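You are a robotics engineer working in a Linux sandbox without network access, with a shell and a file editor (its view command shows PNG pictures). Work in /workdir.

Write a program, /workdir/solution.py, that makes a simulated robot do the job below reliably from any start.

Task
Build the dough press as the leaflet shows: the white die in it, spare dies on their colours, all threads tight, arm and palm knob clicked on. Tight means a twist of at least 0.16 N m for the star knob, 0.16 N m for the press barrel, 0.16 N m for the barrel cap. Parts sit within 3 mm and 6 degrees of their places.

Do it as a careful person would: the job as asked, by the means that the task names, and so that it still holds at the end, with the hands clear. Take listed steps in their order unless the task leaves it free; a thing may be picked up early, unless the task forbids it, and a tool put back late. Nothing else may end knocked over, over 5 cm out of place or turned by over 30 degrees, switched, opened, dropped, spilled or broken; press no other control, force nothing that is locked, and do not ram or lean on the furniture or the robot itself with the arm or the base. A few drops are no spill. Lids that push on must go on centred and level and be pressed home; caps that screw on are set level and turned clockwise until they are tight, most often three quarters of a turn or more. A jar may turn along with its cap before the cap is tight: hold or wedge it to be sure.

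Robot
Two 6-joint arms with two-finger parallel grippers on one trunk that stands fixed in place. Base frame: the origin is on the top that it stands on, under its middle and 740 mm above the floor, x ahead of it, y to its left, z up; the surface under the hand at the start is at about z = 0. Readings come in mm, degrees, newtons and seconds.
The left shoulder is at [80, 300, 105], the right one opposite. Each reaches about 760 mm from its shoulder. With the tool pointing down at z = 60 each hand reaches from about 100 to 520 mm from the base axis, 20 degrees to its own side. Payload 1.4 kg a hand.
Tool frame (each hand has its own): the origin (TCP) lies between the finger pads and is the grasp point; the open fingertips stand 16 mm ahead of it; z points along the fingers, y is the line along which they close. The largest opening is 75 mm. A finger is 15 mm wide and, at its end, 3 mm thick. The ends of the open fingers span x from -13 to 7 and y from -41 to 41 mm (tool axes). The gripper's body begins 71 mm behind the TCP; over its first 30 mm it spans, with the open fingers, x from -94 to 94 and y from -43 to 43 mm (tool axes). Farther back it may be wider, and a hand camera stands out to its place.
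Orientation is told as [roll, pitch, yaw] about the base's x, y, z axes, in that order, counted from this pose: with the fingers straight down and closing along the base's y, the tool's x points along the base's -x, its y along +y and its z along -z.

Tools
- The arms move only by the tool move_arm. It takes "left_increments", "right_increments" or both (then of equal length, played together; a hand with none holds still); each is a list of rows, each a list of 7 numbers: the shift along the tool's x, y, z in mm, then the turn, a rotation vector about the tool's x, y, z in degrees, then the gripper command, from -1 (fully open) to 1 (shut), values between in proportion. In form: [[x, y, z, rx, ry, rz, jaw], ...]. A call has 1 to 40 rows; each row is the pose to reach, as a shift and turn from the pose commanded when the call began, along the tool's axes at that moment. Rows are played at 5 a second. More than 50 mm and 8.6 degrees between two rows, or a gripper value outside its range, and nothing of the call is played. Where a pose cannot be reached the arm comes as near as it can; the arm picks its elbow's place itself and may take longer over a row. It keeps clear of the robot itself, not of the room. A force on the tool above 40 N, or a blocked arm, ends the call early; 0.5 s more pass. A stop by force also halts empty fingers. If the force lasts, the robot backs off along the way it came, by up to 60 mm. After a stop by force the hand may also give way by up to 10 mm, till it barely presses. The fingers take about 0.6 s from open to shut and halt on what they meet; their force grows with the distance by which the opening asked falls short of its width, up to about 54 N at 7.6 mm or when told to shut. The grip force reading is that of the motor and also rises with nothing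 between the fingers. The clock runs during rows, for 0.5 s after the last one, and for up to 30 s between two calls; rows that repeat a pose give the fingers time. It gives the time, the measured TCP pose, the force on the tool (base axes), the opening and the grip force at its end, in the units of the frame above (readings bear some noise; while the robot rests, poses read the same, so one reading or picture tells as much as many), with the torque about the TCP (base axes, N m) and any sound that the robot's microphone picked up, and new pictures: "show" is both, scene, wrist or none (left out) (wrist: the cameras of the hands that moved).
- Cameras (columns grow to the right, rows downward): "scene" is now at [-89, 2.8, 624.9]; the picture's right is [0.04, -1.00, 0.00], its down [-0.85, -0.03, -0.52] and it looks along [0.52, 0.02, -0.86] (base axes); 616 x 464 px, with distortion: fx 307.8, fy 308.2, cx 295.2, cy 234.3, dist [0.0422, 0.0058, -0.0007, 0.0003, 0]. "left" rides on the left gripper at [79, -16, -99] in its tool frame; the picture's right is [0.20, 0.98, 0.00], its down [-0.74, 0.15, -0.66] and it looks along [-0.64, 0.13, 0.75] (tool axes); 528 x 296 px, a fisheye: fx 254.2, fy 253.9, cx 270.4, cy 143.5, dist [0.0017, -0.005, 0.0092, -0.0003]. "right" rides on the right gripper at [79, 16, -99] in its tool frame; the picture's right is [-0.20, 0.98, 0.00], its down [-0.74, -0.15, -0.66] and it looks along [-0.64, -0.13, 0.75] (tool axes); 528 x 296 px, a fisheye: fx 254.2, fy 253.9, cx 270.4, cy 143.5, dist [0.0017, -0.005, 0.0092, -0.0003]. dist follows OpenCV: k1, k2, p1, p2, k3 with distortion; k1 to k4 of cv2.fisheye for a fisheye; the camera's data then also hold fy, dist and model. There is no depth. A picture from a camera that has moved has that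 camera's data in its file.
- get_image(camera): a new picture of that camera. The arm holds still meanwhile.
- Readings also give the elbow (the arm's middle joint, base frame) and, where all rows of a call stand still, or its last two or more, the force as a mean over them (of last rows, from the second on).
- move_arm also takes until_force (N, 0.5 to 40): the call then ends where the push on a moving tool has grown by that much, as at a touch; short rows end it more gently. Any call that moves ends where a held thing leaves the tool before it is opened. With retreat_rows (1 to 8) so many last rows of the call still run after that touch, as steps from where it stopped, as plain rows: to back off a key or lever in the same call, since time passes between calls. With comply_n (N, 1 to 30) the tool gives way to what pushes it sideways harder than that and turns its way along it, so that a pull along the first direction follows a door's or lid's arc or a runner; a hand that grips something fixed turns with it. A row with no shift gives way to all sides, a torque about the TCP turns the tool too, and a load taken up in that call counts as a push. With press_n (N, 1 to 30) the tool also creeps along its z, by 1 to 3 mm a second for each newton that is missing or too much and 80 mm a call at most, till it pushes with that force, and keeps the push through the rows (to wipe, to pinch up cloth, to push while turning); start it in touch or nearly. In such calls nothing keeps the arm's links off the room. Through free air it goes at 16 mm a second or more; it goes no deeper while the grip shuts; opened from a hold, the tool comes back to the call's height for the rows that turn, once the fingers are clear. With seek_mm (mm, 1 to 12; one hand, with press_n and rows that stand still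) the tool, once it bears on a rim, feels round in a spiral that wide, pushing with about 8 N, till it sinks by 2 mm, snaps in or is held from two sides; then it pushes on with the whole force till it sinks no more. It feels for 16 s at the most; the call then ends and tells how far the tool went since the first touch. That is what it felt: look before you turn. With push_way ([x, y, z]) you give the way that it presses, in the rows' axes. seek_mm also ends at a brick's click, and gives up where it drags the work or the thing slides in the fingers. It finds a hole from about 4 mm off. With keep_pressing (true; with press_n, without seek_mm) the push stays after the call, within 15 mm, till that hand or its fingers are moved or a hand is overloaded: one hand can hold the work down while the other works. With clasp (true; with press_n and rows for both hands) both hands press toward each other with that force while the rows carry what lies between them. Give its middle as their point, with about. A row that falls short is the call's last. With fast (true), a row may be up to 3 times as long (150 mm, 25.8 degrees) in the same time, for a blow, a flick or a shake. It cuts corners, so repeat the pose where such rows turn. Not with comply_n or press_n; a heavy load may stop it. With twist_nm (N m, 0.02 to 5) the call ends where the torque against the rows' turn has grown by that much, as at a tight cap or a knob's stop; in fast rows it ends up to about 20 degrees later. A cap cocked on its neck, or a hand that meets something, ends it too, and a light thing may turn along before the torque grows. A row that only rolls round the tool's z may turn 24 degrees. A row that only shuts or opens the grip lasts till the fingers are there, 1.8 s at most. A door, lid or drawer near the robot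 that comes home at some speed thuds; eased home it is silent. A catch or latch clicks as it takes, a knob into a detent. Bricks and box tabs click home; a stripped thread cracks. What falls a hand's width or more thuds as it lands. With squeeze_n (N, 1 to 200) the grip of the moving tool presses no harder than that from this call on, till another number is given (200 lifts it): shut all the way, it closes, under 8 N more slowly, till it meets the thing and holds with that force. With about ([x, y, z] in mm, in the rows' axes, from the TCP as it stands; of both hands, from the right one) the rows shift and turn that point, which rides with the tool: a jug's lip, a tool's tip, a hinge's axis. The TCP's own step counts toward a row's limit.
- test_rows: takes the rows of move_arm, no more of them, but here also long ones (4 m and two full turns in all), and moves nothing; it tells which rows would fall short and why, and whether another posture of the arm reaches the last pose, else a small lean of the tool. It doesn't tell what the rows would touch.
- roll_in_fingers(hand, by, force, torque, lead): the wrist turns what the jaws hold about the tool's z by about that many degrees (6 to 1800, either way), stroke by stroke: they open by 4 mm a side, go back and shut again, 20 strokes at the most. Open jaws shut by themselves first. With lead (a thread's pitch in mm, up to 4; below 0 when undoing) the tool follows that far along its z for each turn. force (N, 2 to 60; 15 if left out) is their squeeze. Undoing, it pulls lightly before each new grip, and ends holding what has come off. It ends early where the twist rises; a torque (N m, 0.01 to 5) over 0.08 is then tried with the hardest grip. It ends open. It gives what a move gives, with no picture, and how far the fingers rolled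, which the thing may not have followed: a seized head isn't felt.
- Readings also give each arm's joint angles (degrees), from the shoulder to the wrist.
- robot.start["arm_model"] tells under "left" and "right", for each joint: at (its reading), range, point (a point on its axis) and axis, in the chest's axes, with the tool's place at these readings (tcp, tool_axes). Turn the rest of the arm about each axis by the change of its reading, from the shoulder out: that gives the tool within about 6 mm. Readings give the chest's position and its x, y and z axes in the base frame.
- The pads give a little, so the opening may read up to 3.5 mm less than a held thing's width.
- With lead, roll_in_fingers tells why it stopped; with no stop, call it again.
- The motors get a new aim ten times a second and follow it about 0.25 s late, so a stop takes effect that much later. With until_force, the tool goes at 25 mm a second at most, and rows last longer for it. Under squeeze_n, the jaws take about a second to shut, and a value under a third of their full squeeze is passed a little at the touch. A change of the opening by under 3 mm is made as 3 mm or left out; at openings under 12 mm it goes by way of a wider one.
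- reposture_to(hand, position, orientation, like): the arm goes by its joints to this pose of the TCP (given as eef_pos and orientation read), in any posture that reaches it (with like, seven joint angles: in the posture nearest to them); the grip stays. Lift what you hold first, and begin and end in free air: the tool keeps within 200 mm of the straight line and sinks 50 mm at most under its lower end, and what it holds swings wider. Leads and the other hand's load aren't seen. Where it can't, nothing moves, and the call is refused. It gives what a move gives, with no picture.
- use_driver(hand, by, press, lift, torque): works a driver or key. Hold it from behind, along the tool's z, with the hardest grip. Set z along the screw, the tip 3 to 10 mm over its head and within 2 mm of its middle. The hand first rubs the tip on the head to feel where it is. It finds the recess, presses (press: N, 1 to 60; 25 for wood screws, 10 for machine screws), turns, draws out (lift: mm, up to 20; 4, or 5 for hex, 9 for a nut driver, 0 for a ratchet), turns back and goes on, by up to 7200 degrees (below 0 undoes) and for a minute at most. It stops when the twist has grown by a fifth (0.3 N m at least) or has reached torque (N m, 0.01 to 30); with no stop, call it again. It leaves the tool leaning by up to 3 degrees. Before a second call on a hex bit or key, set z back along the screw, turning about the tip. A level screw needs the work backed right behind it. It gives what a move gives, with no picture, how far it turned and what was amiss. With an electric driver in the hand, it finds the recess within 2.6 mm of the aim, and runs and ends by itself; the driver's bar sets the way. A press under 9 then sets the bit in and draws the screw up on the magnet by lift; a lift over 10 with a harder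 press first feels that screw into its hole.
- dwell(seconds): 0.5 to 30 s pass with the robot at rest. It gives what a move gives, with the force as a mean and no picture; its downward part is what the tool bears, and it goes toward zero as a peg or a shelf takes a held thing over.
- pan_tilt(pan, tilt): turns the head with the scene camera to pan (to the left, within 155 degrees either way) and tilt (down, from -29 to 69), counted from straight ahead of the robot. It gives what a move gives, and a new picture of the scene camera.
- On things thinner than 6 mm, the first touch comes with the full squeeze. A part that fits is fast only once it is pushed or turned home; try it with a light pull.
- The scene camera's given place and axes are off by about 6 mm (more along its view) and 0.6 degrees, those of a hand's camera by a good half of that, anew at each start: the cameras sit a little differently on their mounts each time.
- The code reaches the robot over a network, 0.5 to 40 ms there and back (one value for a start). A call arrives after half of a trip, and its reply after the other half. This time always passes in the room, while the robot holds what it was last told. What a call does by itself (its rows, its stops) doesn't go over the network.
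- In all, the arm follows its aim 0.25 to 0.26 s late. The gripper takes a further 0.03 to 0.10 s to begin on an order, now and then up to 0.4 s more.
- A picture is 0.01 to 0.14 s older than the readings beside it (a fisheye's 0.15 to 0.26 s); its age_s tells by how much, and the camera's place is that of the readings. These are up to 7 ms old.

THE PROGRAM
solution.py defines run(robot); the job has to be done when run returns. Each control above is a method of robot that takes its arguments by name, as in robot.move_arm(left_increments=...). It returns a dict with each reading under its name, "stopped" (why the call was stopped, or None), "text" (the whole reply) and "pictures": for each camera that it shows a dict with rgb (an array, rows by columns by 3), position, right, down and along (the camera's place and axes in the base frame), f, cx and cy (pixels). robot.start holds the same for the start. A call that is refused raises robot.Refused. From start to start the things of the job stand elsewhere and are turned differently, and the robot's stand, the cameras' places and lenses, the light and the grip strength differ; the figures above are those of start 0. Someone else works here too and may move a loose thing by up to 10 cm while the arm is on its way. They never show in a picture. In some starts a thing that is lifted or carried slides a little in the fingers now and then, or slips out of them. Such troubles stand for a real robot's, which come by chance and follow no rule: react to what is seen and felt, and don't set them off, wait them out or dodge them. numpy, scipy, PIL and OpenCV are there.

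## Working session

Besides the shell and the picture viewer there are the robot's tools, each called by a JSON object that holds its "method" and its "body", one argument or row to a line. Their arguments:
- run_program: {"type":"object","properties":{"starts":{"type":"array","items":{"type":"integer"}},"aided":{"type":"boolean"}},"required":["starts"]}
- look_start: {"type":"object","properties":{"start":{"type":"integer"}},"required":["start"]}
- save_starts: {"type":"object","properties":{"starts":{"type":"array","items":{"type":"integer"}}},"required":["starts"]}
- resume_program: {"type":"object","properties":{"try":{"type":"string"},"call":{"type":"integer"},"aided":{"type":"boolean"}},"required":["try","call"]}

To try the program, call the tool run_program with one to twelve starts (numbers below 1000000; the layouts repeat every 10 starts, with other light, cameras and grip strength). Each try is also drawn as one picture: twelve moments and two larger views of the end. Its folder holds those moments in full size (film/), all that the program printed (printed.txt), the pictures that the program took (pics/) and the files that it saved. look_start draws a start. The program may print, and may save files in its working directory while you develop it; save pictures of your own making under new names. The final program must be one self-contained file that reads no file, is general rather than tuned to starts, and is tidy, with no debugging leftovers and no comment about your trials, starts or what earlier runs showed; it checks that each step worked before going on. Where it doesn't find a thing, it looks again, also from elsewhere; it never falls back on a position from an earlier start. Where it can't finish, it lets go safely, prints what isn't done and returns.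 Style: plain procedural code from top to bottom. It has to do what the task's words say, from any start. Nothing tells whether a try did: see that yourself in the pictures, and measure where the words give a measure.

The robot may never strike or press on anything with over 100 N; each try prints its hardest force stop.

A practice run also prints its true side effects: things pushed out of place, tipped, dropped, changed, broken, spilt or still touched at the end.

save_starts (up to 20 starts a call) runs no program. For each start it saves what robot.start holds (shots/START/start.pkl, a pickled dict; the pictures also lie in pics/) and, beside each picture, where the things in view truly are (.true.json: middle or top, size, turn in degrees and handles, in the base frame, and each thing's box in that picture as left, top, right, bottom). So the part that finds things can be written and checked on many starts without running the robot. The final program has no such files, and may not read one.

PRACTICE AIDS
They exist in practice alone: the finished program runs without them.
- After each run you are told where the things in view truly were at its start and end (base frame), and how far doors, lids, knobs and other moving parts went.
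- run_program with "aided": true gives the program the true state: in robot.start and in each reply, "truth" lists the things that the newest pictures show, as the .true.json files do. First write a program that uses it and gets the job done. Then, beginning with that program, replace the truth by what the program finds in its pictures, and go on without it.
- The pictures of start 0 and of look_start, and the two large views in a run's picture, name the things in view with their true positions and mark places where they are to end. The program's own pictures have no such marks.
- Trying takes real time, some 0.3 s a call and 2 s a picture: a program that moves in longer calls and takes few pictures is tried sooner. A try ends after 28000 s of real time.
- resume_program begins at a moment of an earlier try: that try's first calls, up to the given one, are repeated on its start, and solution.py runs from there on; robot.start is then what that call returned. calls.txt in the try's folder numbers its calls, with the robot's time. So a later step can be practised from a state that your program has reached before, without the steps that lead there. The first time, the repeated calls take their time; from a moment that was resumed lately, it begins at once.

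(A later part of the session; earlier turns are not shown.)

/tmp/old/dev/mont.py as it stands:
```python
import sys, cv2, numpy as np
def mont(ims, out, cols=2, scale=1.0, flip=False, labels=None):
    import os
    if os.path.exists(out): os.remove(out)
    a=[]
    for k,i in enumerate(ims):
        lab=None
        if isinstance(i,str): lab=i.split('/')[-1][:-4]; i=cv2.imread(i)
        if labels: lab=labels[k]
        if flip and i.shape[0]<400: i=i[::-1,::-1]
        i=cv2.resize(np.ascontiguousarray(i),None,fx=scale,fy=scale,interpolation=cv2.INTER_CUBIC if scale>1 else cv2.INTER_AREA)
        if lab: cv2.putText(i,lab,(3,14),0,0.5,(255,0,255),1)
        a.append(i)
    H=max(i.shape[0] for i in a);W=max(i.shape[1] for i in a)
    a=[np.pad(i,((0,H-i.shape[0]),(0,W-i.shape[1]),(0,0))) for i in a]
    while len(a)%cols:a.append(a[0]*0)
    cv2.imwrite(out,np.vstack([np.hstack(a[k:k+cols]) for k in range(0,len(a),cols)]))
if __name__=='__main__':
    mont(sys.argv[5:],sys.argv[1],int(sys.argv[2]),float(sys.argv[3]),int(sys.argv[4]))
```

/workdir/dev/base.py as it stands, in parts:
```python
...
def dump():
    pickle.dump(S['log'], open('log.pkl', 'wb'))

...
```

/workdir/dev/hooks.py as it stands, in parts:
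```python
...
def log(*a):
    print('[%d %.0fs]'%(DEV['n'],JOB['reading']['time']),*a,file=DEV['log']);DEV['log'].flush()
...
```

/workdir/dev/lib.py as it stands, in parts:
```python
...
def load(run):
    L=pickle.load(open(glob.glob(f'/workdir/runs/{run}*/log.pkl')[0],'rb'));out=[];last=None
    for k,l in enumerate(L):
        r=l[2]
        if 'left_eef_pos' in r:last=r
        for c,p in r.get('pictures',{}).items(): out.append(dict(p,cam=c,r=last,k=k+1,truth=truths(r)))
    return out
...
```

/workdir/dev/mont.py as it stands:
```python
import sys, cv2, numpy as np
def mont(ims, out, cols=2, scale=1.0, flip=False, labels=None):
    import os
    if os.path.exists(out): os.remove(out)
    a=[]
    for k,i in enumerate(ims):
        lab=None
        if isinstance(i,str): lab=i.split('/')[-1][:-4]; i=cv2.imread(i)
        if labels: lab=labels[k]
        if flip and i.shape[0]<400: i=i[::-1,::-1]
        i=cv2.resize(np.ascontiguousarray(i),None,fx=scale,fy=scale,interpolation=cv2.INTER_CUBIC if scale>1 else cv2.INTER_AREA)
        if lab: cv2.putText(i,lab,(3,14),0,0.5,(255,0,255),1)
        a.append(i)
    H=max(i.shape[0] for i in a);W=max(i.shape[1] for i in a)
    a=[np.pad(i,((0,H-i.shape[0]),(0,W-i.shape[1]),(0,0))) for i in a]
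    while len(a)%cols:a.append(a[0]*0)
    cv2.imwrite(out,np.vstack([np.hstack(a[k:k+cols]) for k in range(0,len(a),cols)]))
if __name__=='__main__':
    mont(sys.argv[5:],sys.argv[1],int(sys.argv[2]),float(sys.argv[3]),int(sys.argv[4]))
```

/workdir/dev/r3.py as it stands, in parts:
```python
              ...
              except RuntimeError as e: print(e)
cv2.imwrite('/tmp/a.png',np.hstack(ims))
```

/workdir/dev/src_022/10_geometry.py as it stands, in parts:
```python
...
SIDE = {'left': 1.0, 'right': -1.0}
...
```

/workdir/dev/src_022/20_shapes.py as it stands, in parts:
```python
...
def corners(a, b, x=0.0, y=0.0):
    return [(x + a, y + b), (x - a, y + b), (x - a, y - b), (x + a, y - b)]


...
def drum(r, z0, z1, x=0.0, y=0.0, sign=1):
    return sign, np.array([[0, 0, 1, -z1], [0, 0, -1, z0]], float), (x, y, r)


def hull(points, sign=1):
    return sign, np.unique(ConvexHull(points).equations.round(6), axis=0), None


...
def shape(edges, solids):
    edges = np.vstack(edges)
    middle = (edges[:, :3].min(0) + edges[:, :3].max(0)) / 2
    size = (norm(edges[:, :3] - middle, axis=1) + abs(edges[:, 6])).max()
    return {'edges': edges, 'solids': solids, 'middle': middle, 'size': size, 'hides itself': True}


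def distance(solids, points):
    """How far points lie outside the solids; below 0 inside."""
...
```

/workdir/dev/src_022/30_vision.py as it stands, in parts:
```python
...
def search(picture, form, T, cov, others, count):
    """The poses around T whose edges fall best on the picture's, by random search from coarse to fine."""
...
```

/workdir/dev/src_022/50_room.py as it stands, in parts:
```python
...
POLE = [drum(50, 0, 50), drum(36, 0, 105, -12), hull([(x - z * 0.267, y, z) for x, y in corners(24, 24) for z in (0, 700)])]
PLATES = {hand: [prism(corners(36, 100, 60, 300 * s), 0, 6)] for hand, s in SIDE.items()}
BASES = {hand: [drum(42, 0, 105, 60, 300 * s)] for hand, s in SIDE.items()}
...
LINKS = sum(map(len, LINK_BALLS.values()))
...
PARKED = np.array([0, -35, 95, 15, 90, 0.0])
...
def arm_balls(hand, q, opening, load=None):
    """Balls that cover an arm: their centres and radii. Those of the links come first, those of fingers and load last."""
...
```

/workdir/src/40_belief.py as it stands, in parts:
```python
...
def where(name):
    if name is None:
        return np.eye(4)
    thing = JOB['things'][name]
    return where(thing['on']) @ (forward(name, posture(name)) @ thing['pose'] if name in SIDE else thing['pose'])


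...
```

```bash
cd /workdir/runs; for s in 230 235 237 238; do echo == $s; grep -h "LANDED\|DROP" 023_start$s/log.txt | cut -c1-170; done; grep -h "would meet\|out of reach," 023_start*/log.txt | cut -c1-75,130-400 | sed 's/approached as far as the arm can//' | head -30
```

```text
== 230
[22 59s] DROP at row 1 [244.5 310.6 127.9]
[29 74s] LANDED cleaning pin c=[231.0, 342.0, 15.0] yaw 2.0 tilt 90 (call 29) believed (array([229.8, 317.8,  15.9]), 89)
[93 190s] DROP at row 4 [314.  -93.9 162.9]
[100 208s] LANDED star knob c=[295.0, -90.0, 26.0] yaw 82.0 tilt 90 (call 100) believed (array([287.3, -94.5,  24.5]), 89)
[141 293s] DROP at row 3 [ 266.7 -159.   257.2]
[148 312s] LANDED plunger c=[247.0, -202.0, 66.0] yaw -59.0 tilt 0 (call 148) believed (array([ 243. , -205.6,   65.4]), 1)
[182 382s] LANDED barrel cap c=[194.0, -407.0, 8.0] yaw 175.0 tilt 0 (call 182) believed (array([ 188.6, -410.2,    7.7]), 0)
[209 433s] DROP at row 1 [ 155.3 -135.9  143.6]
[216 462s] LANDED palm knob c=[169.0, -136.0, 25.0] yaw -160.0 tilt 0 (call 216) believed (array([ 164.4, -138.9,   25. ]), 0)
[244 533s] DROP at row 3 [278.9 439.4 192.4]
[251 552s] LANDED drip cup c=[280.0, 477.0, 25.0] yaw 168.0 tilt 0 (call 251) believed (array([273.4, 464.7,  34.7]), 91)
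[274 614s] DROP at row 2 [252.7 -87.7 193.6]
[281 630s] LANDED barrel c=[245.0, -119.0, 51.0] yaw -176.0 tilt 0 (call 281) believed (array([ 240.2, -121.3,   50.5]), 0)
[312 701s] LANDED palm knob c=[398.0, 222.0, 17.0] yaw -180.0 tilt 0 (call 312) believed (array([395.8, 218.3,  17. ]), 0)
[339 755s] DROP at row 4 [ 384.1 -129.7  108.8]
[346 772s] LANDED star knob c=[337.0, -231.0, 27.0] yaw 174.0 tilt 137 (call 346) believed (array([ 318.1, -231.7,   24.6]), 88)
== 235
[23 64s] DROP at row 4 [322.7 200.3 170.2]
[31 83s] LANDED cleaning pin c=[310.0, 236.0, 7.0] yaw -88.0 tilt 90 (call 31) believed (array([294.5, 233.4,   7.6]), 107)
[52 134s] DROP at row 1 [ 251.  -232.7   93. ]
[59 149s] LANDED star knob c=[210.0, -288.0, 18.0] yaw -152.0 tilt 0 (call 59) believed (array([ 207.9, -290.1,   17.5]), 0)
[92 221s] LANDED plunger c=[170.0, -392.0, 58.0] yaw -109.0 tilt 0 (call 92) believed (array([ 168.6, -396.2,   57.4]), 1)
[134 297s] DROP at row 2 [ 414.8 -336.7  111.4]
[141 310s] LANDED barrel cap c=[383.0, -398.0, 8.0] yaw -21.0 tilt 0 (call 141) believed (array([ 381. , -403. ,    7.9]), 1)
[169 360s] DROP at row 1 [ 302.7 -333.6  109.1]
[176 384s] LANDED palm knob c=[269.0, -374.0, 17.0] yaw -111.0 tilt 0 (call 176) believed (array([ 265.9, -378.9,   17. ]), 0)
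[205 473s] LANDED drip cup c=[514.0, 406.0, 17.0] yaw -99.0 tilt 0 (call 205) believed (array([126. , 360.2,  28.7]), 104)
[243 584s] LANDED barrel c=[-8.0, -152.0, 29.0] yaw 13.0 tilt 93 (call 243) believed (array([ -11.1, -151.9,   28.7]), 94)
[279 659s] DROP at row 1 [283.8 -74.5 131.1]
[286 684s] LANDED palm knob c=[267.0, -106.0, 25.0] yaw -20.0 tilt 0 (call 286) believed (array([ 271.5, -111.4,   25. ]), 55)
[350 846s] DROP at row 4 [326.2 -33.4 138.6]
[358 872s] LANDED star knob c=[329.0, -107.0, 34.0] yaw -94.0 tilt 0 (call 358) believed None
== 237
[24 64s] DROP at row 2 [274.7 242.3 122.6]
[31 79s] LANDED cleaning pin c=[227.0, 247.0, 6.0] yaw 91.0 tilt 90 (call 31) believed (array([257.1, 242.8,   9.1]), 75)
[90 209s] DROP at row 3 [309.3 -10.  127.5]
[97 247s] LANDED star knob c=[292.0, -106.0, 18.0] yaw -105.0 tilt 0 (call 97) believed (array([ 298.9, -109. ,   17.5]), 0)
[132 369s] LANDED plunger c=[206.0, -102.0, 66.0] yaw -106.0 tilt 0 (call 132) believed (array([ 239.9, -114.7,   23. ]), 116)
[171 486s] LANDED barrel cap c=[90.0, -145.0, 8.0] yaw -179.0 tilt 0 (call 171) believed (array([  95.4, -147.6,    7.9]), 0)
[302 880s] LANDED palm knob c=[157.0, -317.0, 25.0] yaw -160.0 tilt 0 (call 302) believed (array([ 163. , -318.2,   25. ]), 1)
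[355 999s] DROP at row 1 [475.5 392.6 128.8]
[362 1017s] LANDED drip cup c=[465.0, 397.0, 18.0] yaw 133.0 tilt 2 (call 362) believed (array([474.2, 420.5,  26.8]), 91)
[419 1280s] DROP at row 1 [ 480.3 -372.9   92.6]
[427 1313s] LANDED barrel c=[615.0, -732.0, -712.0] yaw -180.0 tilt 93 (call 427) believed None
== 238
[22 58s] DROP at row 1 [248.8 285.6 119.1]
[29 72s] LANDED cleaning pin c=[183.0, 296.0, 39.0] yaw -157.0 tilt 0 (call 29) believed (array([183.7, 293. ,  39.2]), 1)
[90 263s] LANDED star knob c=[420.0, -269.0, 13.0] yaw 124.0 tilt 29 (call 90) believed (array([ 419.2, -270.3,   16.4]), 82)
[193 681s] DROP at row 2 [ 363.4 -322.7  184.3]
[201 706s] LANDED plunger c=[436.0, -390.0, 15.0] yaw -92.0 tilt 100 (call 201) believed None
[227 799s] DROP at row 3 [219.  -85.6 165.3]
[234 812s] LANDED barrel cap c=[190.0, -119.0, 16.0] yaw -50.0 tilt 0 (call 234) believed (array([ 189.2, -118.9,   15.9]), 1)
[263 866s] DROP at row 2 [333.1  -1.9 155.2]
[270 893s] LANDED palm knob c=[335.0, -7.0, 20.0] yaw 54.0 tilt 90 (call 270) believed (array([333.6,  -9. ,  17.5]), 57)
[324 1058s] DROP at row 3 [290.4 435.9 160.8]
[331 1079s] LANDED drip cup c=[253.0, 521.0, 22.0] yaw 168.0 tilt 12 (call 331) believed (array([252.8, 518.5,  22. ]), 12)
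[362 1155s] DROP at row 2 [ 312.1 -137.2  149.9]
[369 1178s] LANDED barrel c=[305.0, -167.0, 37.0] yaw -145.0 tilt 93 (call 369) believed (array([ 304.4, -167.4,   36.2]), 92)
[398 1264s] DROP at row 4 [347.7 185.1 147.8]
[405 1293s] LANDED palm knob c=[338.0, 224.0, 18.0] yaw -59.0 tilt 64 (call 405) believed (array([339.4, 224.7,  17.5]), 56)
[175 370s]    move r 2 {'fast': False} [ 181.2 -414.5   20.1] e [-68. -27. 04] op 75.0 right hand out of reach, : row 1 (row 1: the arm would meet the robot's body; short by 3.0 mm and 1.0 degrees)
[81 202s]    move l 19 {'fast': True} [ 229.4 -158.   114.6] e [ 72.  18.  0.08] op 55.9 left hand out of reach, : row 2 (row 2: the arm would meet the other arm; short by 21.0 mm and 2.0 degrees)
[213 500s]    move l 7 {'fast': False} [121.6 376.9  48.3] e [-40. -12. 1372] op 72.0 left hand out of reach, : row 4 (row 4: the arm would meet the robot's body; short by 12.0 mm and 0.0 degrees)
[236 572s]    move r 4 {'fast': False} [  10.8 -144.4   33.1] e [ 69.  -1.  0.08] op 74.5 right hand out of reach, : row 1 (row 1: the arm would meet the robot's body; short by 6.0 mm and 2.0 degrees)
[250 603s]    move r 4 {'fast': False} [   9.8 -145.    34.1] e [ 69.  -2.  0.12] op 74.5 right hand out of reach, : row 1 (row 1: the arm would meet the robot's body; short by 6.0 mm and 2.0 degrees)
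[263 633s]    move r 9 {'fast': False} [   2.8 -149.7   52.9] e [ 71.  -5.  0.07] op 74.5 right hand out of reach, : row 5 (row 5: the arm would meet the robot's body; short by 11.0 mm and 0.0 degrees)
[309 775s]    move l 19 {'fast': True} [270.   -2.4  66.7] e [ 53.   5. 116op 38.6 left hand out of reach, : row 13 (row 13: the arm would meet the other arm; short by 41.0 mm and 6.0 degrees)
[310 776s]    move r 1 {'fast': False} [235.9 -38.2 268.5] e [ 32. -23. 11506] op 74.5 right hand out of reach, : row 1 (row 1: the arm would meet the other arm; short by 9.0 mm and 3.0 degrees)
[325 804s]    move l 13 {'fast': True} [264.6 -54.8 120.4] e [ 56.   7. 104] op 38.6 left hand out of reach, : row 7 (row 7: the arm would meet the other arm; short by 26.0 mm and 2.0 degrees)
[326 805s]    move r 1 {'fast': False} [184.   -0.9 250.9] e [ 98.  -7. 111] op 74.5 right hand out of reach, : row 1 (row 1: the arm would meet the other arm; short by 6.0 mm and 3.0 degrees)
[397 1035s]    move l 14 {'fast': True} [292.5  -4.2 137.9] e [50. 16. 83. p 34.7 left hand out of reach, : row 8 (row 8: the arm would meet the other arm; short by 16.0 mm and 2.0 degrees)
[283 824s]    move l 6 {'fast': False} [  75.7 -124.8   38. ] e [ 92.  24. 0.03] op 75.0 left hand out of reach, : row 1 (row 1: the arm would meet the robot's body; short by 7.0 mm and 0.0 degrees)
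[295 849s]    move r 4 {'fast': False} [ 167.2 -318.7   70.4] e [-21. -27. .05] op 59.8 right hand out of reach, : row 3 (row 3: the arm would meet the robot's body; short by 4.0 mm and 0.0 degrees)
```

```bash
cd /workdir/dev; cat > r5.py <<'E'
from lib import *
import re
D=[]
for f in glob.glob('../runs/023_*/out.pkl'):
    for hand,Q,t in pickle.load(open(f,'rb')):
        m=re.search(r'\(row (\d+): ([^;]*);',t)
        D.append((hand,Q,int(m[1])-1 if m else None,m[2] if m else 'ok'))
from collections import Counter
print(Counter(d[3] for d in D))
def gaps(hand,q):
    c,r=arm_balls(hand,q,60)
    own=norm(c[LINKS:,None]-c[None,:6],axis=-1)-r[:6]-r[LINKS:,None]
    d={'foot':distance(POLE[:1],c)-r,'neck':distance(POLE[1:2],c)-r,'pole':distance(POLE[2:],c)-r,'own':np.r_[np.full(LINKS,99),own.min(1)],'base':np.r_[np.full(12,99),distance(BASES[hand],c[12:])-r[12:]],'plate':np.r_[np.full(12,99),distance(PLATES[hand],c[12:])-r[12:]]}
    return d
rows=[]
for hand,Q,k,why in D:
    if 'body' in why and k>10:
        d=gaps(hand,Q[k]);rows.append('%s %s '%(hand[0],Q[k].round().astype(int))+' '.join('%s %d(%d)'%(n,v.min(),v.argmin()) for n,v in d.items() if v.min()<60))
print('\n'.join(sorted(rows,key=lambda s:int(s.split('[')[1].split()[0]))[::2]))
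pickle.dump(D,open('/tmp/body.pkl','wb'))
E
OMP_NUM_THREADS=1 python3 r5.py
```

```text
Counter({"the arm would meet the robot's body": 109, 'ok': 61, 'joint 4 at its end (1 is at the shoulder)': 2, 'joint 3 at its end (1 is at the shoulder)': 2, "the arm can't take that pose from this posture": 1, 'the arm would meet the other arm': 1})
l [-89   4 127  73  87  17] own 36(28) base 56(28) plate 29(44)
r [-86 -33 141  54 119 -15] own 11(28) base 28(28) plate 56(31)
r [-76 -10 139  71 120 -25] own 18(40) base 36(40) plate 43(32)
r [-67 -44 152  34 143   1] own 3(28) base 20(28)
r [-52 -21 157  55  47  90] own 19(19) base 21(56) plate 31(56)
l [-49 -37 144  45 143  17] own 5(28) base 24(28)
l [-40 -45 148  41 103  15] own 3(28) base 21(28)
l [-30 -21 149  68  50  77] own 8(43) base 22(43)
l [-27 -30 133  77  51 -50] own -1(28) base 33(28)
r [-23 -49 142  46  56 -23] own 2(28) base 13(28)
l [-20   2 149  63 140 -24] own 18(28) base 37(53) plate 18(55)
r [-18 -44 151  58 110  53] own 9(25) base 27(53) plate 37(48)
r [  0 -11 141  79 129 -82] own 6(43) base 23(43)
r [  4 -33 134  81  72  14] own 9(50) base 23(50)
l [ 12 -49 149  40 106 -22] own 2(28) base 15(28)
l [ 26   6 143  66  42  11] own 31(28) base 48(40) plate 27(39)
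r [ 32 -26 145  75  40  -5] own -2(28) base 29(25)
l [  37  -25  138   78   61 -106] own 11(53) base 30(53) plate 43(44)
l [ 44 -36 150  67 133 -84] own 7(56) base 23(56)
l [ 55  23 122  76  45  73] foot 3(44) neck 27(44) pole 33(44) plate 45(43)
l [ 62   8 126  44  43  76] foot 12(32) neck 4(31) pole 19(31)
r [ 66 -47 150  47 119 -22] own 2(28) base 4(28)
l [ 68  14 110  55  45 -24] foot 24(44) neck 9(44) pole 29(44)
l [ 69  -1 140  80  41  26] foot 35(56) neck 54(56) pole 54(56) own 35(41) base 45(40) plate 51(43)
r [ 73  -6 118  39  34  11] neck 32(44) pole 0(31)
r [ 74  -5 144  72  41  -5] foot 44(21) neck 49(43) own 1(28) base 38(53) plate 39(55)
l [ 77 -34 150  68 132  70] own 4(27) base 18(27) plate 41(28)
r [ 78 -32 151  31 112   2] foot 58(43) own 10(28) base 25(28) plate 51(28)
l [ 81 -10 129  37 119  69] foot 41(28) neck -11(28) pole 11(28)
r [ 86  -6 138  17 104 -52] foot 12(43) neck 13(43) pole 33(43)
r [ 87 -12 134  21  86 -30] foot 4(32) neck -4(41) pole 10(43)
r [ 90  -8 142  74 129 -23] foot 54(15) neck 29(15) pole 29(15) own 13(40) base 29(40) plate 42(43)
l [ 99  -3 128  66 137 -58] foot 48(19) neck 37(18) pole 0(15)
r [100  -5 134 -10 144  -1] foot 22(28) neck 10(29) pole 2(13)
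r [104   5 101  73 131  25] neck 30(37) pole -17(15)
```

```bash
cd /workdir/dev; cat > r6.py <<'E'
from lib import *
import re
D=pickle.load(open('/tmp/body.pkl','rb'))
cls={'link':range(12,16),'body':range(16,28),'cam':range(28,31),'tip':[*range(31,37),*range(44,50)],'mid':[*range(37,40),*range(50,53)],'root':[*range(40,44),*range(53,57)],'fore':range(6,12)}
def feats(hand,q,op=60):
    c,r=arm_balls(hand,np.array(q,float),op)
    d={'foot':distance(POLE[:1],c)-r,'pole':distance(POLE[1:],c)-r,'own':(norm(c[:,None]-c[None,:4],axis=-1)-r[:4]-r[:,None]).min(1),'base':distance(BASES[hand],c)-r,'plate':distance(PLATES[hand],c)-r}
    return {(o,k):v[list(i)].min() if not(k=='fore' and o in('own','base','plate') or k=='link' and o=='own') else 200 for o,v in d.items() for k,i in cls.items()}
P,N,info=[],[],[]
for hand,Q,k,why in D:
    if 'body' in why and k>10: P.append(feats(hand,Q[k]));info.append((hand,Q[k]))
    if why=='ok' or k>12: N+=[feats(hand,q) for q in Q[10:(k-1 if k else None)]]
for hand,q,op in (('right',[-68,-25,148,61,58,-99],75),('right',[71,-31,152,25,66,-27],60)): P.append(feats(hand,q,op));info.append((hand,np.array(q)))
for f in glob.glob('../runs/023_*/log.txt'):
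    for l in open(f):
        m=re.search(r'move ([lr]) .*e \[([^\]]*)\].* op ([\d.]+)',l)
        if m and "robot's body" in l: h='left' if m[1]=='l' else 'right';q=np.array(m[2].split(),float);P.append(feats(h,q,float(m[3])));info.append((h,q))
K=list(P[0]);P=np.array([list(p.values()) for p in P]);N=np.array([list(p.values()) for p in N]);print(P.shape,N.shape)
lo=N.min(0)
for k,l,p in zip(K,lo,np.percentile(N,1,0)): 
    if l<50: print(k,'min ok %.0f, 1%% %.0f'%(l,p))
ex=(P-lo).min(1);print(np.sort(ex).round())
for i in list(np.argsort(-ex)[:14])+list(range(len(P)-9,len(P))):
    print(i,info[i][0][0],info[i][1].round(),[(K[j],round(P[i,j]),round(P[i,j]-lo[j])) for j in np.argsort(P[i]-lo)[:3]])
E
OMP_NUM_THREADS=1 python3 r6.py
```

```text
(79, 35) (2843, 35)
('foot', 'link') min ok 39, 1% 61
('foot', 'body') min ok 22, 1% 36
('foot', 'cam') min ok 25, 1% 40
('foot', 'tip') min ok 3, 1% 15
('foot', 'mid') min ok 21, 1% 32
('foot', 'root') min ok 3, 1% 22
('pole', 'link') min ok -11, 1% 5
('pole', 'body') min ok 3, 1% 15
('pole', 'cam') min ok -6, 1% 12
('pole', 'tip') min ok 3, 1% 14
('pole', 'mid') min ok 9, 1% 26
('pole', 'root') min ok 2, 1% 15
('pole', 'fore') min ok 21, 1% 28
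('own', 'body') min ok 12, 1% 25
('own', 'cam') min ok -3, 1% 5
('own', 'tip') min ok 11, 1% 38
('own', 'mid') min ok 6, 1% 32
('own', 'root') min ok 8, 1% 16
('base', 'link') min ok 37, 1% 59
('base', 'body') min ok 25, 1% 37
('base', 'cam') min ok 10, 1% 23
('base', 'tip') min ok 25, 1% 50
('base', 'mid') min ok 20, 1% 44
('base', 'root') min ok 20, 1% 30
('plate', 'body') min ok 36, 1% 57
('plate', 'cam') min ok 26, 1% 57
('plate', 'tip') min ok 5, 1% 33
('plate', 'mid') min ok 26, 1% 40
('plate', 'root') min ok 26, 1% 41
[-25.  -8.  -7.  -7.  -7.  -6.  -6.  -5.  -5.  -4.  -4.  -4.  -3.  -3.  -3.  -3.  -3.  -2.  -2.  -2.  -2.  -2.  -2.  -2.  -1.  -1.  -0.  -0.  -0.   0.   0.   0.   0.   0.   0.   0.   0.   0.   0.
   0.   0.   0.   0.   0.   0.   0.   0.   0.   0.   0.   0.   0.   0.   0.   0.   0.   0.   0.   0.   0.   0.   0.   0.   0.   0.   0.   0.   0.   0.   0.   0.   0.   0.   0.   0.   0.   0.   0.
   0.]
3 l [ 62.   8. 126.  44.  43.  76.] [(('own', 'link'), 200, 0), (('own', 'fore'), 200, 0), (('base', 'fore'), 200, 0)]
7 l [ 99.  -3. 128.  66. 137. -58.] [(('own', 'link'), 200, 0), (('own', 'fore'), 200, 0), (('base', 'fore'), 200, 0)]
6 l [-89.   4. 127.  73.  87.  17.] [(('own', 'link'), 200, 0), (('own', 'fore'), 200, 0), (('base', 'fore'), 200, 0)]
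5 l [ 68.  14. 110.  55.  45. -24.] [(('own', 'link'), 200, 0), (('own', 'fore'), 200, 0), (('base', 'fore'), 200, 0)]
12 r [ 86.  -6. 138.  17. 104. -52.] [(('own', 'link'), 200, 0), (('own', 'fore'), 200, 0), (('base', 'fore'), 200, 0)]
10 r [-22. -41. 158.  29.  59. -24.] [(('own', 'link'), 200, 0), (('own', 'fore'), 200, 0), (('base', 'fore'), 200, 0)]
9 r [ 85.  -7. 126.  28. 129.  54.] [(('own', 'link'), 200, 0), (('own', 'fore'), 200, 0), (('base', 'fore'), 200, 0)]
8 l [ 26.   6. 143.  66.  42.  11.] [(('own', 'link'), 200, 0), (('own', 'fore'), 200, 0), (('base', 'fore'), 200, 0)]
15 r [106. -33. 151.  63. 130. -34.] [(('own', 'link'), 200, 0), (('own', 'fore'), 200, 0), (('base', 'fore'), 200, 0)]
25 l [-40. -45. 148.  41. 103.  15.] [(('own', 'link'), 200, 0), (('own', 'fore'), 200, 0), (('base', 'fore'), 200, 0)]
27 l [-48. -39. 149.  33.  68.  -4.] [(('own', 'link'), 200, 0), (('own', 'fore'), 200, 0), (('base', 'fore'), 200, 0)]
23 l [ -8. -32. 137.  59.  44. -18.] [(('own', 'link'), 200, 0), (('own', 'fore'), 200, 0), (('base', 'fore'), 200, 0)]
21 l [  37.  -25.  138.   78.   61. -106.] [(('own', 'link'), 200, 0), (('own', 'fore'), 200, 0), (('base', 'fore'), 200, 0)]
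22 l [100.  -7. 125.  73. 153. -73.] [(('own', 'link'), 200, 0), (('own', 'fore'), 200, 0), (('base', 'fore'), 200, 0)]
70 r [-68 -25 148  61  58 -99] [(('own', 'link'), 200, 0), (('own', 'fore'), 200, 0), (('base', 'fore'), 200, 0)]
71 r [ 71 -31 152  25  66 -27] [(('own', 'link'), 200, 0), (('own', 'fore'), 200, 0), (('base', 'fore'), 200, 0)]
72 l [ 92.  24.  98.  46. 123.  57.] [(('foot', 'cam'), 0, -25), (('own', 'link'), 200, 0), (('base', 'fore'), 200, 0)]
73 r [-21. -27. 138.  72.  89.  33.] [(('own', 'link'), 200, 0), (('own', 'fore'), 200, 0), (('base', 'fore'), 200, 0)]
74 r [-68. -27. 151.  48.  51. -77.] [(('plate', 'cam'), 24, -2), (('own', 'link'), 200, 0), (('own', 'fore'), 200, 0)]
75 l [-40. -12. 137.  73.  87. -41.] [(('base', 'tip'), 19, -6), (('own', 'link'), 200, 0), (('own', 'fore'), 200, 0)]
76 r [ 69.  -1. 140.  60.  61.  50.] [(('plate', 'root'), 23, -4), (('own', 'link'), 200, 0), (('base', 'fore'), 200, 0)]
77 r [ 69.  -2. 140.  60.  62.  50.] [(('plate', 'root'), 25, -2), (('own', 'link'), 200, 0), (('base', 'fore'), 200, 0)]
78 r [ 71.  -5. 138.  65.  62.  52.] [(('own', 'link'), 200, 0), (('own', 'fore'), 200, 0), (('base', 'fore'), 200, 0)]
```

```bash
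cd /workdir/dev; cat > r7.py <<'E'
from lib import *
import re
from scipy.optimize import differential_evolution
D=pickle.load(open('/tmp/body.pkl','rb'))
P,N=[],[]
def balls(h,q,op=60):
    c,r=arm_balls(h,np.array(q,float),op);return c*(1,SIDE[h],1),r
for hand,Q,k,why in D:
    if 'body' in why and k>10: P.append(balls(hand,Q[k])[0])
    if why=='ok' or k>12: N+=[balls(hand,q)[0] for q in Q[10:(k-1 if k else None)][-6:]]
n0=len(P)
for hand,q,op in (('right',[-68,-25,148,61,58,-99],75),('right',[71,-31,152,25,66,-27],60)): P.append(balls(hand,q,op)[0])
for f in glob.glob('../runs/023_*/log.txt'):
    for l in open(f):
        m=re.search(r'move ([lr]) .*e \[([^\]]*)\].* op ([\d.]+)',l)
        if m and "robot's body" in l: P.append(balls('left' if m[1]=='l' else 'right',m[2].split(),float(m[3]))[0])
r=balls('left',PARKED)[1];P=np.array(P);N=np.array(N);A=np.r_[P,N];y=np.r_[np.ones(len(P)),-np.ones(len(N))];print(len(P),len(N))
own=(norm(A[:,LINKS:,None]-A[:,None,:4],axis=-1).min(-1)-42-r[LINKS:])
cam=np.zeros(len(r));cam[28:31]=1
def model(p,parts=False):
    h,t,a,b,rr,m,mo,mp,fr,fh,mc=p
    H=[hull([(x,y,z) for x,y in corners(a,b,60,300) for z in (-1,t)]+[(60+rr*np.cos(w),300+rr*np.sin(w),h) for w in np.arange(8)*np.pi/4])]
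    R=r-mc*cam
    g=np.stack([(distance(H,A[:,12:])-R[12:]).min(1)-m,(own+mc*cam[LINKS:]).min(1)-mo,(distance(POLE[1:],A[:,6:])-R[6:]).min(1)-mp,(distance([drum(fr,0,fh)],A[:,12:])-R[12:]).min(1)],1)
    return g if parts else g.min(1)
w=np.where(y>0,4,1.);off=np.r_[np.zeros(n0),np.full(len(P)-n0,-5),np.zeros(len(N))]
def loss(p): return (w*np.log1p(np.exp(np.clip(y*(model(p)+off)/2,-30,30)))).sum()
if __name__=='__main__':
    R=differential_evolution(loss,[(40,130),(2,40),(25,70),(70,130),(25,60),(-5,25),(-10,25),(-10,25),(40,90),(20,90),(-5,20)],maxiter=40,popsize=6,seed=0,polish=False,tol=1e-3)
    print(R.x.round(),R.fun);g=model(R.x);print(np.sort(g[y>0]).round());print(g[n0:len(P)].round(),model(R.x,True)[n0:len(P)].argmin(1));print(np.sort(g[y<0])[:60].round())
E
time OMP_NUM_THREADS=1 python3 r7.py
```

```text
79 756
[ 86.  39.  26. 123.  59.   8.  13.   2.  46.  81.   8.] 358.5695902553014
[-20. -16. -16. -14. -14. -14. -13. -12. -10. -10. -10.  -9.  -9.  -9.  -9.  -8.  -8.  -8.  -7.  -7.  -7.  -7.  -7.  -6.  -6.  -6.  -6.  -6.  -6.  -5.  -5.  -4.  -4.  -4.  -4.  -4.  -3.  -3.  -3.
  -3.  -3.  -2.  -2.  -2.  -2.  -2.  -2.  -2.  -2.  -2.  -2.  -1.  -1.  -1.  -1.  -1.  -0.  -0.  -0.   0.   0.   1.   1.   1.   1.   1.   1.   2.   2.   2.   2.   3.   4.   4.   5.   6.   6.   8.
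  10.]
[ -8.  -1.  -6.  -2.  -7.  -5. -10.  -9.   2.] [0 0 3 1 0 0 0 0 0]
[-15. -13. -12. -12. -11. -10.  -9.  -8.  -8.  -8.  -7.  -7.  -7.  -7.  -6.  -6.  -6.  -6.  -5.  -5.  -5.  -5.  -5.  -4.  -4.  -4.  -4.  -4.  -3.  -3.  -3.  -3.  -3.  -3.  -3.  -3.  -3.  -3.  -3.
  -2.  -2.  -2.  -2.  -2.  -2.  -2.  -2.  -2.  -2.  -1.  -1.  -1.  -1.  -1.  -1.  -1.  -1.  -1.  -1.  -0.]
real	0m35.881s
user	0m31.831s
sys	0m3.972s
```

```bash
cd /workdir/runs; f() { grep -v "move \|repo \|spot stand\|<< watch\|withdraw\|pan_" 023_start$1/log.txt | awk -v a=$2 -v b=$3 '{n=substr($1,2)+0; if(n>=a&&n<=b)print}' | cut -c1-190; }; f 235 72 82; echo; f 235 192 203; echo; f 237 30 41; echo;  f 237 97 165; echo; f 238 60 85 | head -30
```

```text
[73 183s] spot star knob left  True m 0.70 n 86 s 0.3 d [-0.2 -0.1  0.9  0.7  0.2  0.4] err [ 2.6 -3.2 -1.8] tilt 1/1
[74 183s] spot star knob right True m 0.69 n 48 s 3.3 d [ 1.3  2.7  0.7 -0.  -0.2 -0.1] err [ 0.2 -2.6 -1.1] tilt 1/1
[74 183s]   == STUDY star knob [ 1.3 -4.3 27.2] tilt [-0.4  1.2] sd [0.44, 0.43, 0.32] star knob c=[264.0, 151.0, 145.0] yaw -77.0 tilt 1 (call 74)
[74 183s] << line_up star knob left 190.0
[74 183s]   over seat: lean 1 [264.2 148.4 143.9] star knob c=[264.0, 151.0, 145.0] yaw -77.0 tilt 1 (call 74)
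[74 183s] >> put_aside left
[74 183s] >> set_down star knob left .
[76 192s] spot star knob left  True m 0.70 n 87 s 0.7 d [ 0.2 -0.1  0.  -0.3 -0.1 -0.2] err [-2.1 -2.3  0.7] tilt 1/1
[78 196s] >> let_go star knob left . .
[80 199s] << let_go star knob left . . 
[80 199s] << set_down star knob left . 
[80 199s] << put_aside left 
[80 199s] SNAP plunger
[80 199s] >> plan plunger
[80 199s] << plan plunger ('right', 5, 9.8, '(190.0 -248.0 8.0 | 0.0 0.0 yaw 0.0)')
[80 199s] >> grasp plunger right .
[81 202s] TROUBLE ('plunger',) the left arm stopped: a pose was out of reach
[82 202s] TROUBLE ('left',) it found no way there; nothing moved

[193 425s] >> let_go palm knob right . .
[195 428s] << let_go palm knob right . . 
[195 428s] << set_down palm knob right . 
[195 428s] << put_aside right 
[195 428s] SNAP drip cup
[195 428s] >> plan drip cup
[195 428s] << plan drip cup ('left', 10, 52, None)
[195 428s] >> grasp drip cup left .
[198 436s] spot drip cup left  False m 0.46 n 151 s 4.4 d [-0.  0.  0.  0. -0. -0.] err [ 0.3 -2.6 -0. ] tilt 0/0
[198 436s] SCAN left camera {'drip cup': [-235.0, -182.0]}
[198 436s] << grasp drip cup left . False
[198 436s] >> watch left . .
[200 450s] SCAN left camera {'drip cup': [-388.0, -46.0]}
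[200 450s] >> plan drip cup
[200 450s] TROUBLE ('drip cup',) found no grip for the drip cup
[203 468s] >> survey

[30 74s] SCAN scene camera {'cleaning pin': [32.0, -4.0]}
[31 79s] << survey 
[31 79s] LANDED cleaning pin c=[227.0, 247.0, 6.0] yaw 91.0 tilt 90 (call 31) believed (array([257.1, 242.8,   9.1]), 75)
[31 79s] >> watch left . .
[33 84s] SCAN left camera {'cleaning pin': [27.0, -23.0]}
[33 84s] >> plan cleaning pin
[33 84s] << plan cleaning pin ('left', 75, 13, None)
[33 84s] >> grasp cleaning pin left .
[35 87s] spot cleaning pin left  True m 0.60 n 52 s 1.7 d [ 1.1 -1.4 -1.7 -1.1 -0.1 -0.1] err [ 25.4 -23.1  16.6] tilt 92/90
[41 95s] TROUBLE ('cleaning pin',) missed the cleaning pin

[97 247s] SCAN scene camera {'palm knob': [12.0, -13.0]}
[97 247s] << survey 
[97 247s] LANDED star knob c=[292.0, -106.0, 18.0] yaw -105.0 tilt 0 (call 97) believed (array([ 298.9, -109. ,   17.5]), 0)
[97 247s] >> watch right . .
[99 269s] SCAN right camera {'star knob': [9.0, -3.0]}
[99 269s] >> plan star knob
[99 269s] << plan star knob ('left', 20, 36, None)
[99 269s] >> grasp star knob left .
[102 287s] spot star knob left  True m 0.71 n 88 s 9.5 d [-10.8  -3.    1.5  -1.   -0.2  -0.3] err [ 3.1 -7.2  0.3] tilt 1/0
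[104 289s] spot star knob left  True m 0.70 n 89 s 1.3 d [0.1 0.5 0.1 0.2 0.6 0.2] err [ 3.1 -6.9  0.5] tilt 0/0
[108 295s] << grasp star knob left . True
[109 296s] RECOVERED star knob left cost 0
[109 296s] >> line_up star knob left
[110 301s] >> watch right . . left camera
[112 305s] spot star knob left  True m 0.76 n 69 s 1.0 d [ 0.2 -0.5  0.1  1.5  0.8 -0.2] err [ 11.7 -11.4   3. ] tilt 1/0
[113 305s] spot star knob right True m 0.68 n 60 s 16.1 d [ 0.7  3.5 -3.6 -0.2  0.1 -0.1] err [10.5 -9.3  0.4] tilt 1/0
[113 305s]   == STUDY star knob [-4.3 -3.  29.5] tilt [-0.7  0.9] sd [0.9, 0.5, 0.41] star knob c=[241.0, 169.0, 146.0] yaw -67.0 tilt 0 (call 113)
[113 305s] << line_up star knob left 140.0
[113 305s]   over seat: lean 1 [251.5 159.7 146.4] star knob c=[241.0, 169.0, 146.0] yaw -67.0 tilt 0 (call 113)
[113 305s] >> put_aside left
[113 305s] >> set_down star knob left .
[115 311s] spot star knob left  True m 0.77 n 70 s 0.4 d [-0.  -0.1  0.1 -0.   0.2 -0.2] err [  6.6 -12.2   2.4] tilt 1/2
[117 315s] >> let_go star knob left . .
[119 318s] << let_go star knob left . . 
[119 318s] << set_down star knob left . 
[119 318s] << put_aside left 
[119 318s] SNAP plunger
[119 318s] >> plan plunger
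[119 318s] << plan plunger ('right', 40, 9.8, None)
[119 318s] >> grasp plunger right .
[122 324s] spot plunger right False m 0.31 n 79 s 20.1 d [-0. -0.  0.  0.  0. -0.] err [-4.1  2.5 -0.4] tilt 14/0
[122 324s] SCAN right camera {'plunger': None}
[122 324s] << grasp plunger right . False
[122 324s] >> survey
[124 336s] SCAN scene camera {'plunger': [34.0, -13.0]}
[125 345s] << survey 
[125 345s] >> watch right . .
[127 350s] SCAN right camera {'plunger': None}
[127 350s] >> plan plunger
[127 350s] TROUBLE ('plunger',) found no grip for the plunger
[130 364s] >> survey
[132 369s] << survey 
[132 369s] LANDED plunger c=[206.0, -102.0, 66.0] yaw -106.0 tilt 0 (call 132) believed (array([ 239.9, -114.7,   23. ]), 116)
[132 369s] >> watch right . .
[134 374s] SCAN right camera {'plunger': None}
[134 374s] >> plan plunger
[134 374s] TROUBLE ('plunger',) found no grip for the plunger
[137 389s] >> survey
[139 393s] << survey 
[139 393s] >> watch right . .
[141 398s] SCAN right camera {'plunger': None}
[141 398s] >> plan plunger
[141 398s] TROUBLE ('plunger',) found no grip for the plunger
[144 413s] >> survey
[146 417s] << survey 
[146 417s] NOT RECOVERED plunger c=[206.0, -102.0, 66.0] yaw -106.0 tilt 0 (call 146)
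[146 417s] SNAP barrel cap
[146 417s] >> plan barrel cap
[146 417s] << plan barrel cap ('left', 40, 60, None)
[146 417s] >> grasp barrel cap left .
[148 424s] spot barrel cap left  False m 0.79 n 107 s 22.1 d [-0.  0.  0.  0. -0.  0.] err [ 5.3 -3.6 -0.1] tilt 0/0
[148 424s] SCAN left camera {'barrel cap': None}
[148 424s] << grasp barrel cap left . False
[148 424s] >> survey
[150 430s] SCAN scene camera {'barrel cap': [5.0, -4.0]}
[151 434s] << survey 
[151 434s] >> watch right . .
[153 439s] SCAN right camera {'barrel cap': [11.0, -10.0]}
[153 439s] >> plan barrel cap
[153 439s] << plan barrel cap ('left', 40, 60, None)
[153 439s] >> grasp barrel cap left .
[156 449s] spot barrel cap left  False m 0.77 n 107 s 37.6 d [ 0.  0.  0. -0. -0.  0.] err [11.5 -9.8 -0.6] tilt 1/0
[156 449s] SCAN left camera {'barrel cap': None}
[156 449s] << grasp barrel cap left . False
[156 449s] >> survey
[158 456s] SCAN scene camera {'barrel cap': None}
[159 460s] SCAN scene camera {'barrel cap': None}
[160 464s] SCAN scene camera {'barrel cap': None}
[160 464s] << survey 
[160 464s] >> watch right . .
[162 469s] SCAN right camera {'barrel cap': None}
[162 469s] >> watch right . .
[164 472s] SCAN right camera {'barrel cap': None}
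[164 472s] >> watch right . .

[60 126s] SCAN scene camera {'star knob': None}
[61 135s] SCAN scene camera {'star knob': [-21.0, -8.0]}
[62 142s] SCAN scene camera {'star knob': None}
[62 142s] << survey 
[62 142s] >> watch right . .
[64 153s] SCAN right camera {'star knob': None}
[64 153s] >> plan star knob
[64 153s] << plan star knob ('right', 75, 36, None)
[64 153s] >> grasp star knob right .
[66 163s] spot star knob right False m 0.34 n 89 s 13.1 d [ 0.  0. -0.  0. -0.  0.] err [-21.1  -8.2  11.4] tilt 93/29
[66 163s] SCAN right camera {'star knob': None}
[66 163s] << grasp star knob right . False
[66 163s] >> survey
[68 171s] SCAN scene camera {'star knob': [-17.0, 7.0]}
[69 179s] << survey 
[69 179s] >> watch right . .
[71 184s] SCAN right camera {'star knob': None}
[71 184s] >> plan star knob
[71 184s] << plan star knob ('right', 62, 36, None)
[71 184s] >> grasp star knob right .
[73 192s] spot star knob right False m 0.30 n 75 s 11.4 d [ 0.  0.  0. -0.  0.  0.] err [-17.1   7.4  15.7] tilt 93/29
[73 192s] SCAN right camera {'star knob': None}
[73 192s] << grasp star knob right . False
[73 192s] >> survey
[75 198s] SCAN scene camera {'star knob': None}
[76 208s] SCAN scene camera {'star knob': None}
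[77 215s] SCAN scene camera {'star knob': None}
[77 215s] << survey 
[77 215s] >> watch right . .
[79 226s] SCAN right camera {'star knob': None}
```

```bash
cd /workdir/dev; cat > v.py <<'E'
import sys,cv2,numpy as np,glob
ims=[]
for a in sys.argv[1:]:
    s,ns=a.split(':')
    for n in ns.split(','):
        im=cv2.imread(sorted(glob.glob(f'/workdir/runs/*_start{s}'))[-1]+f'/v{int(n):03d}.jpg');im=cv2.resize(im,(792,444)) if im.shape[0]<700 else cv2.resize(im[100:790],(792,444))
        cv2.putText(im,f'{s}:{n}',(4,18),0,.6,(0,255,255),2);ims.append(im)
if len(ims)%2: ims.append(ims[0]*0)
cv2.imwrite('/tmp/a.png',np.vstack([np.hstack(ims[k:k+2]) for k in range(0,len(ims),2)]))
E
python3 v.py 237:33,35,122,148 235:198 238:64; cd ../runs; f() { grep -v "move \|repo \|<< watch\|withdraw\|pan_" 023_start$1/log.txt | awk -v a=$2 -v b=$3 '{n=substr($1,2)+0; if(n>=a&&n<=b)print}' | cut -c1-170; }; f 237 8 16 | grep spot; f 237 44 88 | grep "spot\|SCAN"; f 238 3 8 | cut -c1-600 | grep SCAN;  f 238 52 60
```

```text
[8 33s] spot stand right True m 0.83 n 835 s 6.6 d [13.7 -5.1  1.3 -7.3 -2.8 -4.2] err [2.5 1.8 0. ] tilt 0/0
[8 33s] spot right board right True m 0.80 n 20 s 1.3 d [ 0.6 -2.   0.9 -0.1 -0.   0.1] err [ 0.3  2.3 -0. ] tilt 0/0
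[10 37s] spot stand right True m 0.79 n 804 s 8.1 d [-0.7 -5.2 -4.4 -0.7  2.2  0.2] err [ 6.7 -2.6 -0. ] tilt 0/0
[10 37s] spot right board right True m 0.93 n 19 s 2.1 d [ 0.6  0.6 -1.9  0.2  0.2  0.1] err [ 5.7 -1.5 -0.2] tilt 0/0
[13 46s] spot stand left  True m 0.81 n 816 s 16.9 d [-47.5 -18.7 -30.9  -7.7   6.8   0.5] err [ 9.3 -2.2  0.1] tilt 0/0
[13 46s] spot left board left  True m 0.88 n 60 s 2.4 d [-0.3  2.1 -0.2 -0.1  0.1 -0.2] err [ 4.6 -3.3 -0.1] tilt 0/0
[15 48s] spot stand left  True m 0.81 n 514 s 14.1 d [ 4.6 -3.8 11.2  0.5 -1.  -0.1] err [11.7 -5.2  0.2] tilt 0/0
[15 48s] spot left board left  True m 0.84 n 26 s 2.2 d [ 1.5  0.4 -0.8 -0.   0.1  0.1] 
[46 103s] spot stand scene True m 0.78 n 850 s 3.5 d [-0.4  0.   0.1 -0.  -0.  -0. ] err [ 8.6 -4.6  0.3] tilt 0/0
[47 106s] spot stand scene True m 0.80 n 852 s 2.6 d [ 0.2 -0.2  0.1 -0.   0.   0. ] err [ 8.1 -4.8  0.3] tilt 0/0
[49 111s] SCAN left camera {'cleaning pin': [8.0, 5.0]}
[51 117s] spot cleaning pin left  False m 0.21 n 51 s 11.7 d [ 0.  0.  0.  0. -0.  0.] err [ 8.   5.  27.6] tilt 36/90
[51 117s] SCAN left camera {'cleaning pin': [45.0, -23.0]}
[53 121s] SCAN left camera {'cleaning pin': [36.0, -23.0]}
[55 128s] spot cleaning pin left  True m 0.64 n 46 s 16.0 d [  2.    1.2 -11.   -1.5   0.2  -0.6] err [ 24.6 -21.7  14.5] tilt 103/90
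[66 145s] spot stand scene True m 0.78 n 849 s 1.1 d [-0.2  0.   0.1 -0.   0.   0. ] err [ 7.9 -3.4  0.3] tilt 0/0
[67 148s] spot stand scene True m 0.79 n 851 s 3.9 d [ 0.3 -0.1  0.1 -0.   0.  -0. ] err [ 7.4 -3.7  0.3] tilt 0/0
[67 148s] SCAN scene camera {'palm knob': [15.0, -20.0]}
[69 175s] spot star knob right True m 0.79 n 92 s 3.5 d [ 6.7  0.5 -0.6  0.1 -1.1  0.3] err [10.  -2.1 -0.8] tilt 1/0
[76 184s] spot star knob right True m 0.79 n 74 s 0.7 d [ 0.2 -0.2 -0.4  0.9  2.   0.5] err [ 9.1 -4.3 -0.3] tilt 2/1
[83 199s] spot star knob left  True m 0.75 n 92 s 8.2 d [-11.2  15.    0.4   2.2   1.7  -2.3] err [-3.6 -4.4 -0.4] tilt 3/0
[85 201s] spot star knob left  True m 0.75 n 92 s 0.4 d [ 0.2  0.2 -0.4 -0.   0.1  0.1] err [-3.5 -4.2 -0.5] tilt 3/0
[5 10s] SCAN scene camera {'red die': [-5.0, -4.0], 'yellow die': [-3.0, -2.0], 'green die': [-5.0, 0.0], 'blue die': [-4.0, -4.0], 'cleaning pin': [-2.0, -1.0], 'drip cu
[53 109s] << let_go cleaning pin left stand . 
[53 109s] >> check_seat cleaning pin left
[54 109s] spot stand left  True m 0.76 n 94 s 0.8 d [-0.3  0.3  0.4  0.  -0.   0. ] err [ 0.8 -3.1  0. ] tilt 0/0
[54 109s] spot cleaning pin left  True m 0.84 n 48 s 0.8 d [ 0.4  0.2 -0.6  0.5 -1.6 -0. ] err [ 0.6 -2.4 -0.6] tilt 2/0
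[55 109s] spot stand right True m 0.69 n 678 s 0.3 d [-0.1 -0.1  0.1 -0.   0.   0. ] err [ 0.7 -3.1  0. ] tilt 0/0
[55 109s] spot cleaning pin right True m 0.67 n 48 s 0.2 d [ 0.1  0.1 -0.3 -0.1  0.2  0. ] err [ 0.7 -2.5 -0.9] tilt 1/0
[55 109s]   == STUDY cleaning pin [ 0.5  0.4 -1. ] tilt [-1.4 -0.4] sd [0.49, 0.47, 0.48] cleaning pin c=[271.0, -13.0, 48.0] yaw 112.0 tilt 0 (call 55)
[55 109s] << check_seat cleaning pin left 
[55 109s] << fit_part cleaning pin 
[55 109s] SNAP star knob
[55 109s] >> plan star knob
[55 109s] << plan star knob ('right', 0, 36, '(370.0 -104.0 8.0 | 0.0 0.0 yaw 0.0)')
[55 109s] >> grasp star knob right .
[58 118s] spot star knob right False m 0.40 n 92 s 6.5 d [0. 0. 0. 0. 0. 0.] err [-8.4  1.7 -0. ] tilt 7/29
[58 118s] SCAN right camera {'star knob': None}
[58 118s] << grasp star knob right . False
[58 118s] >> survey
[60 126s] spot stand scene True m 0.83 n 846 s 0.5 d [-0.1  0.1 -0.1 -0.  -0.   0. ] err [ 0.7 -3.1  0. ] tilt 0/0
[60 126s] SCAN scene camera {'star knob': None}
```

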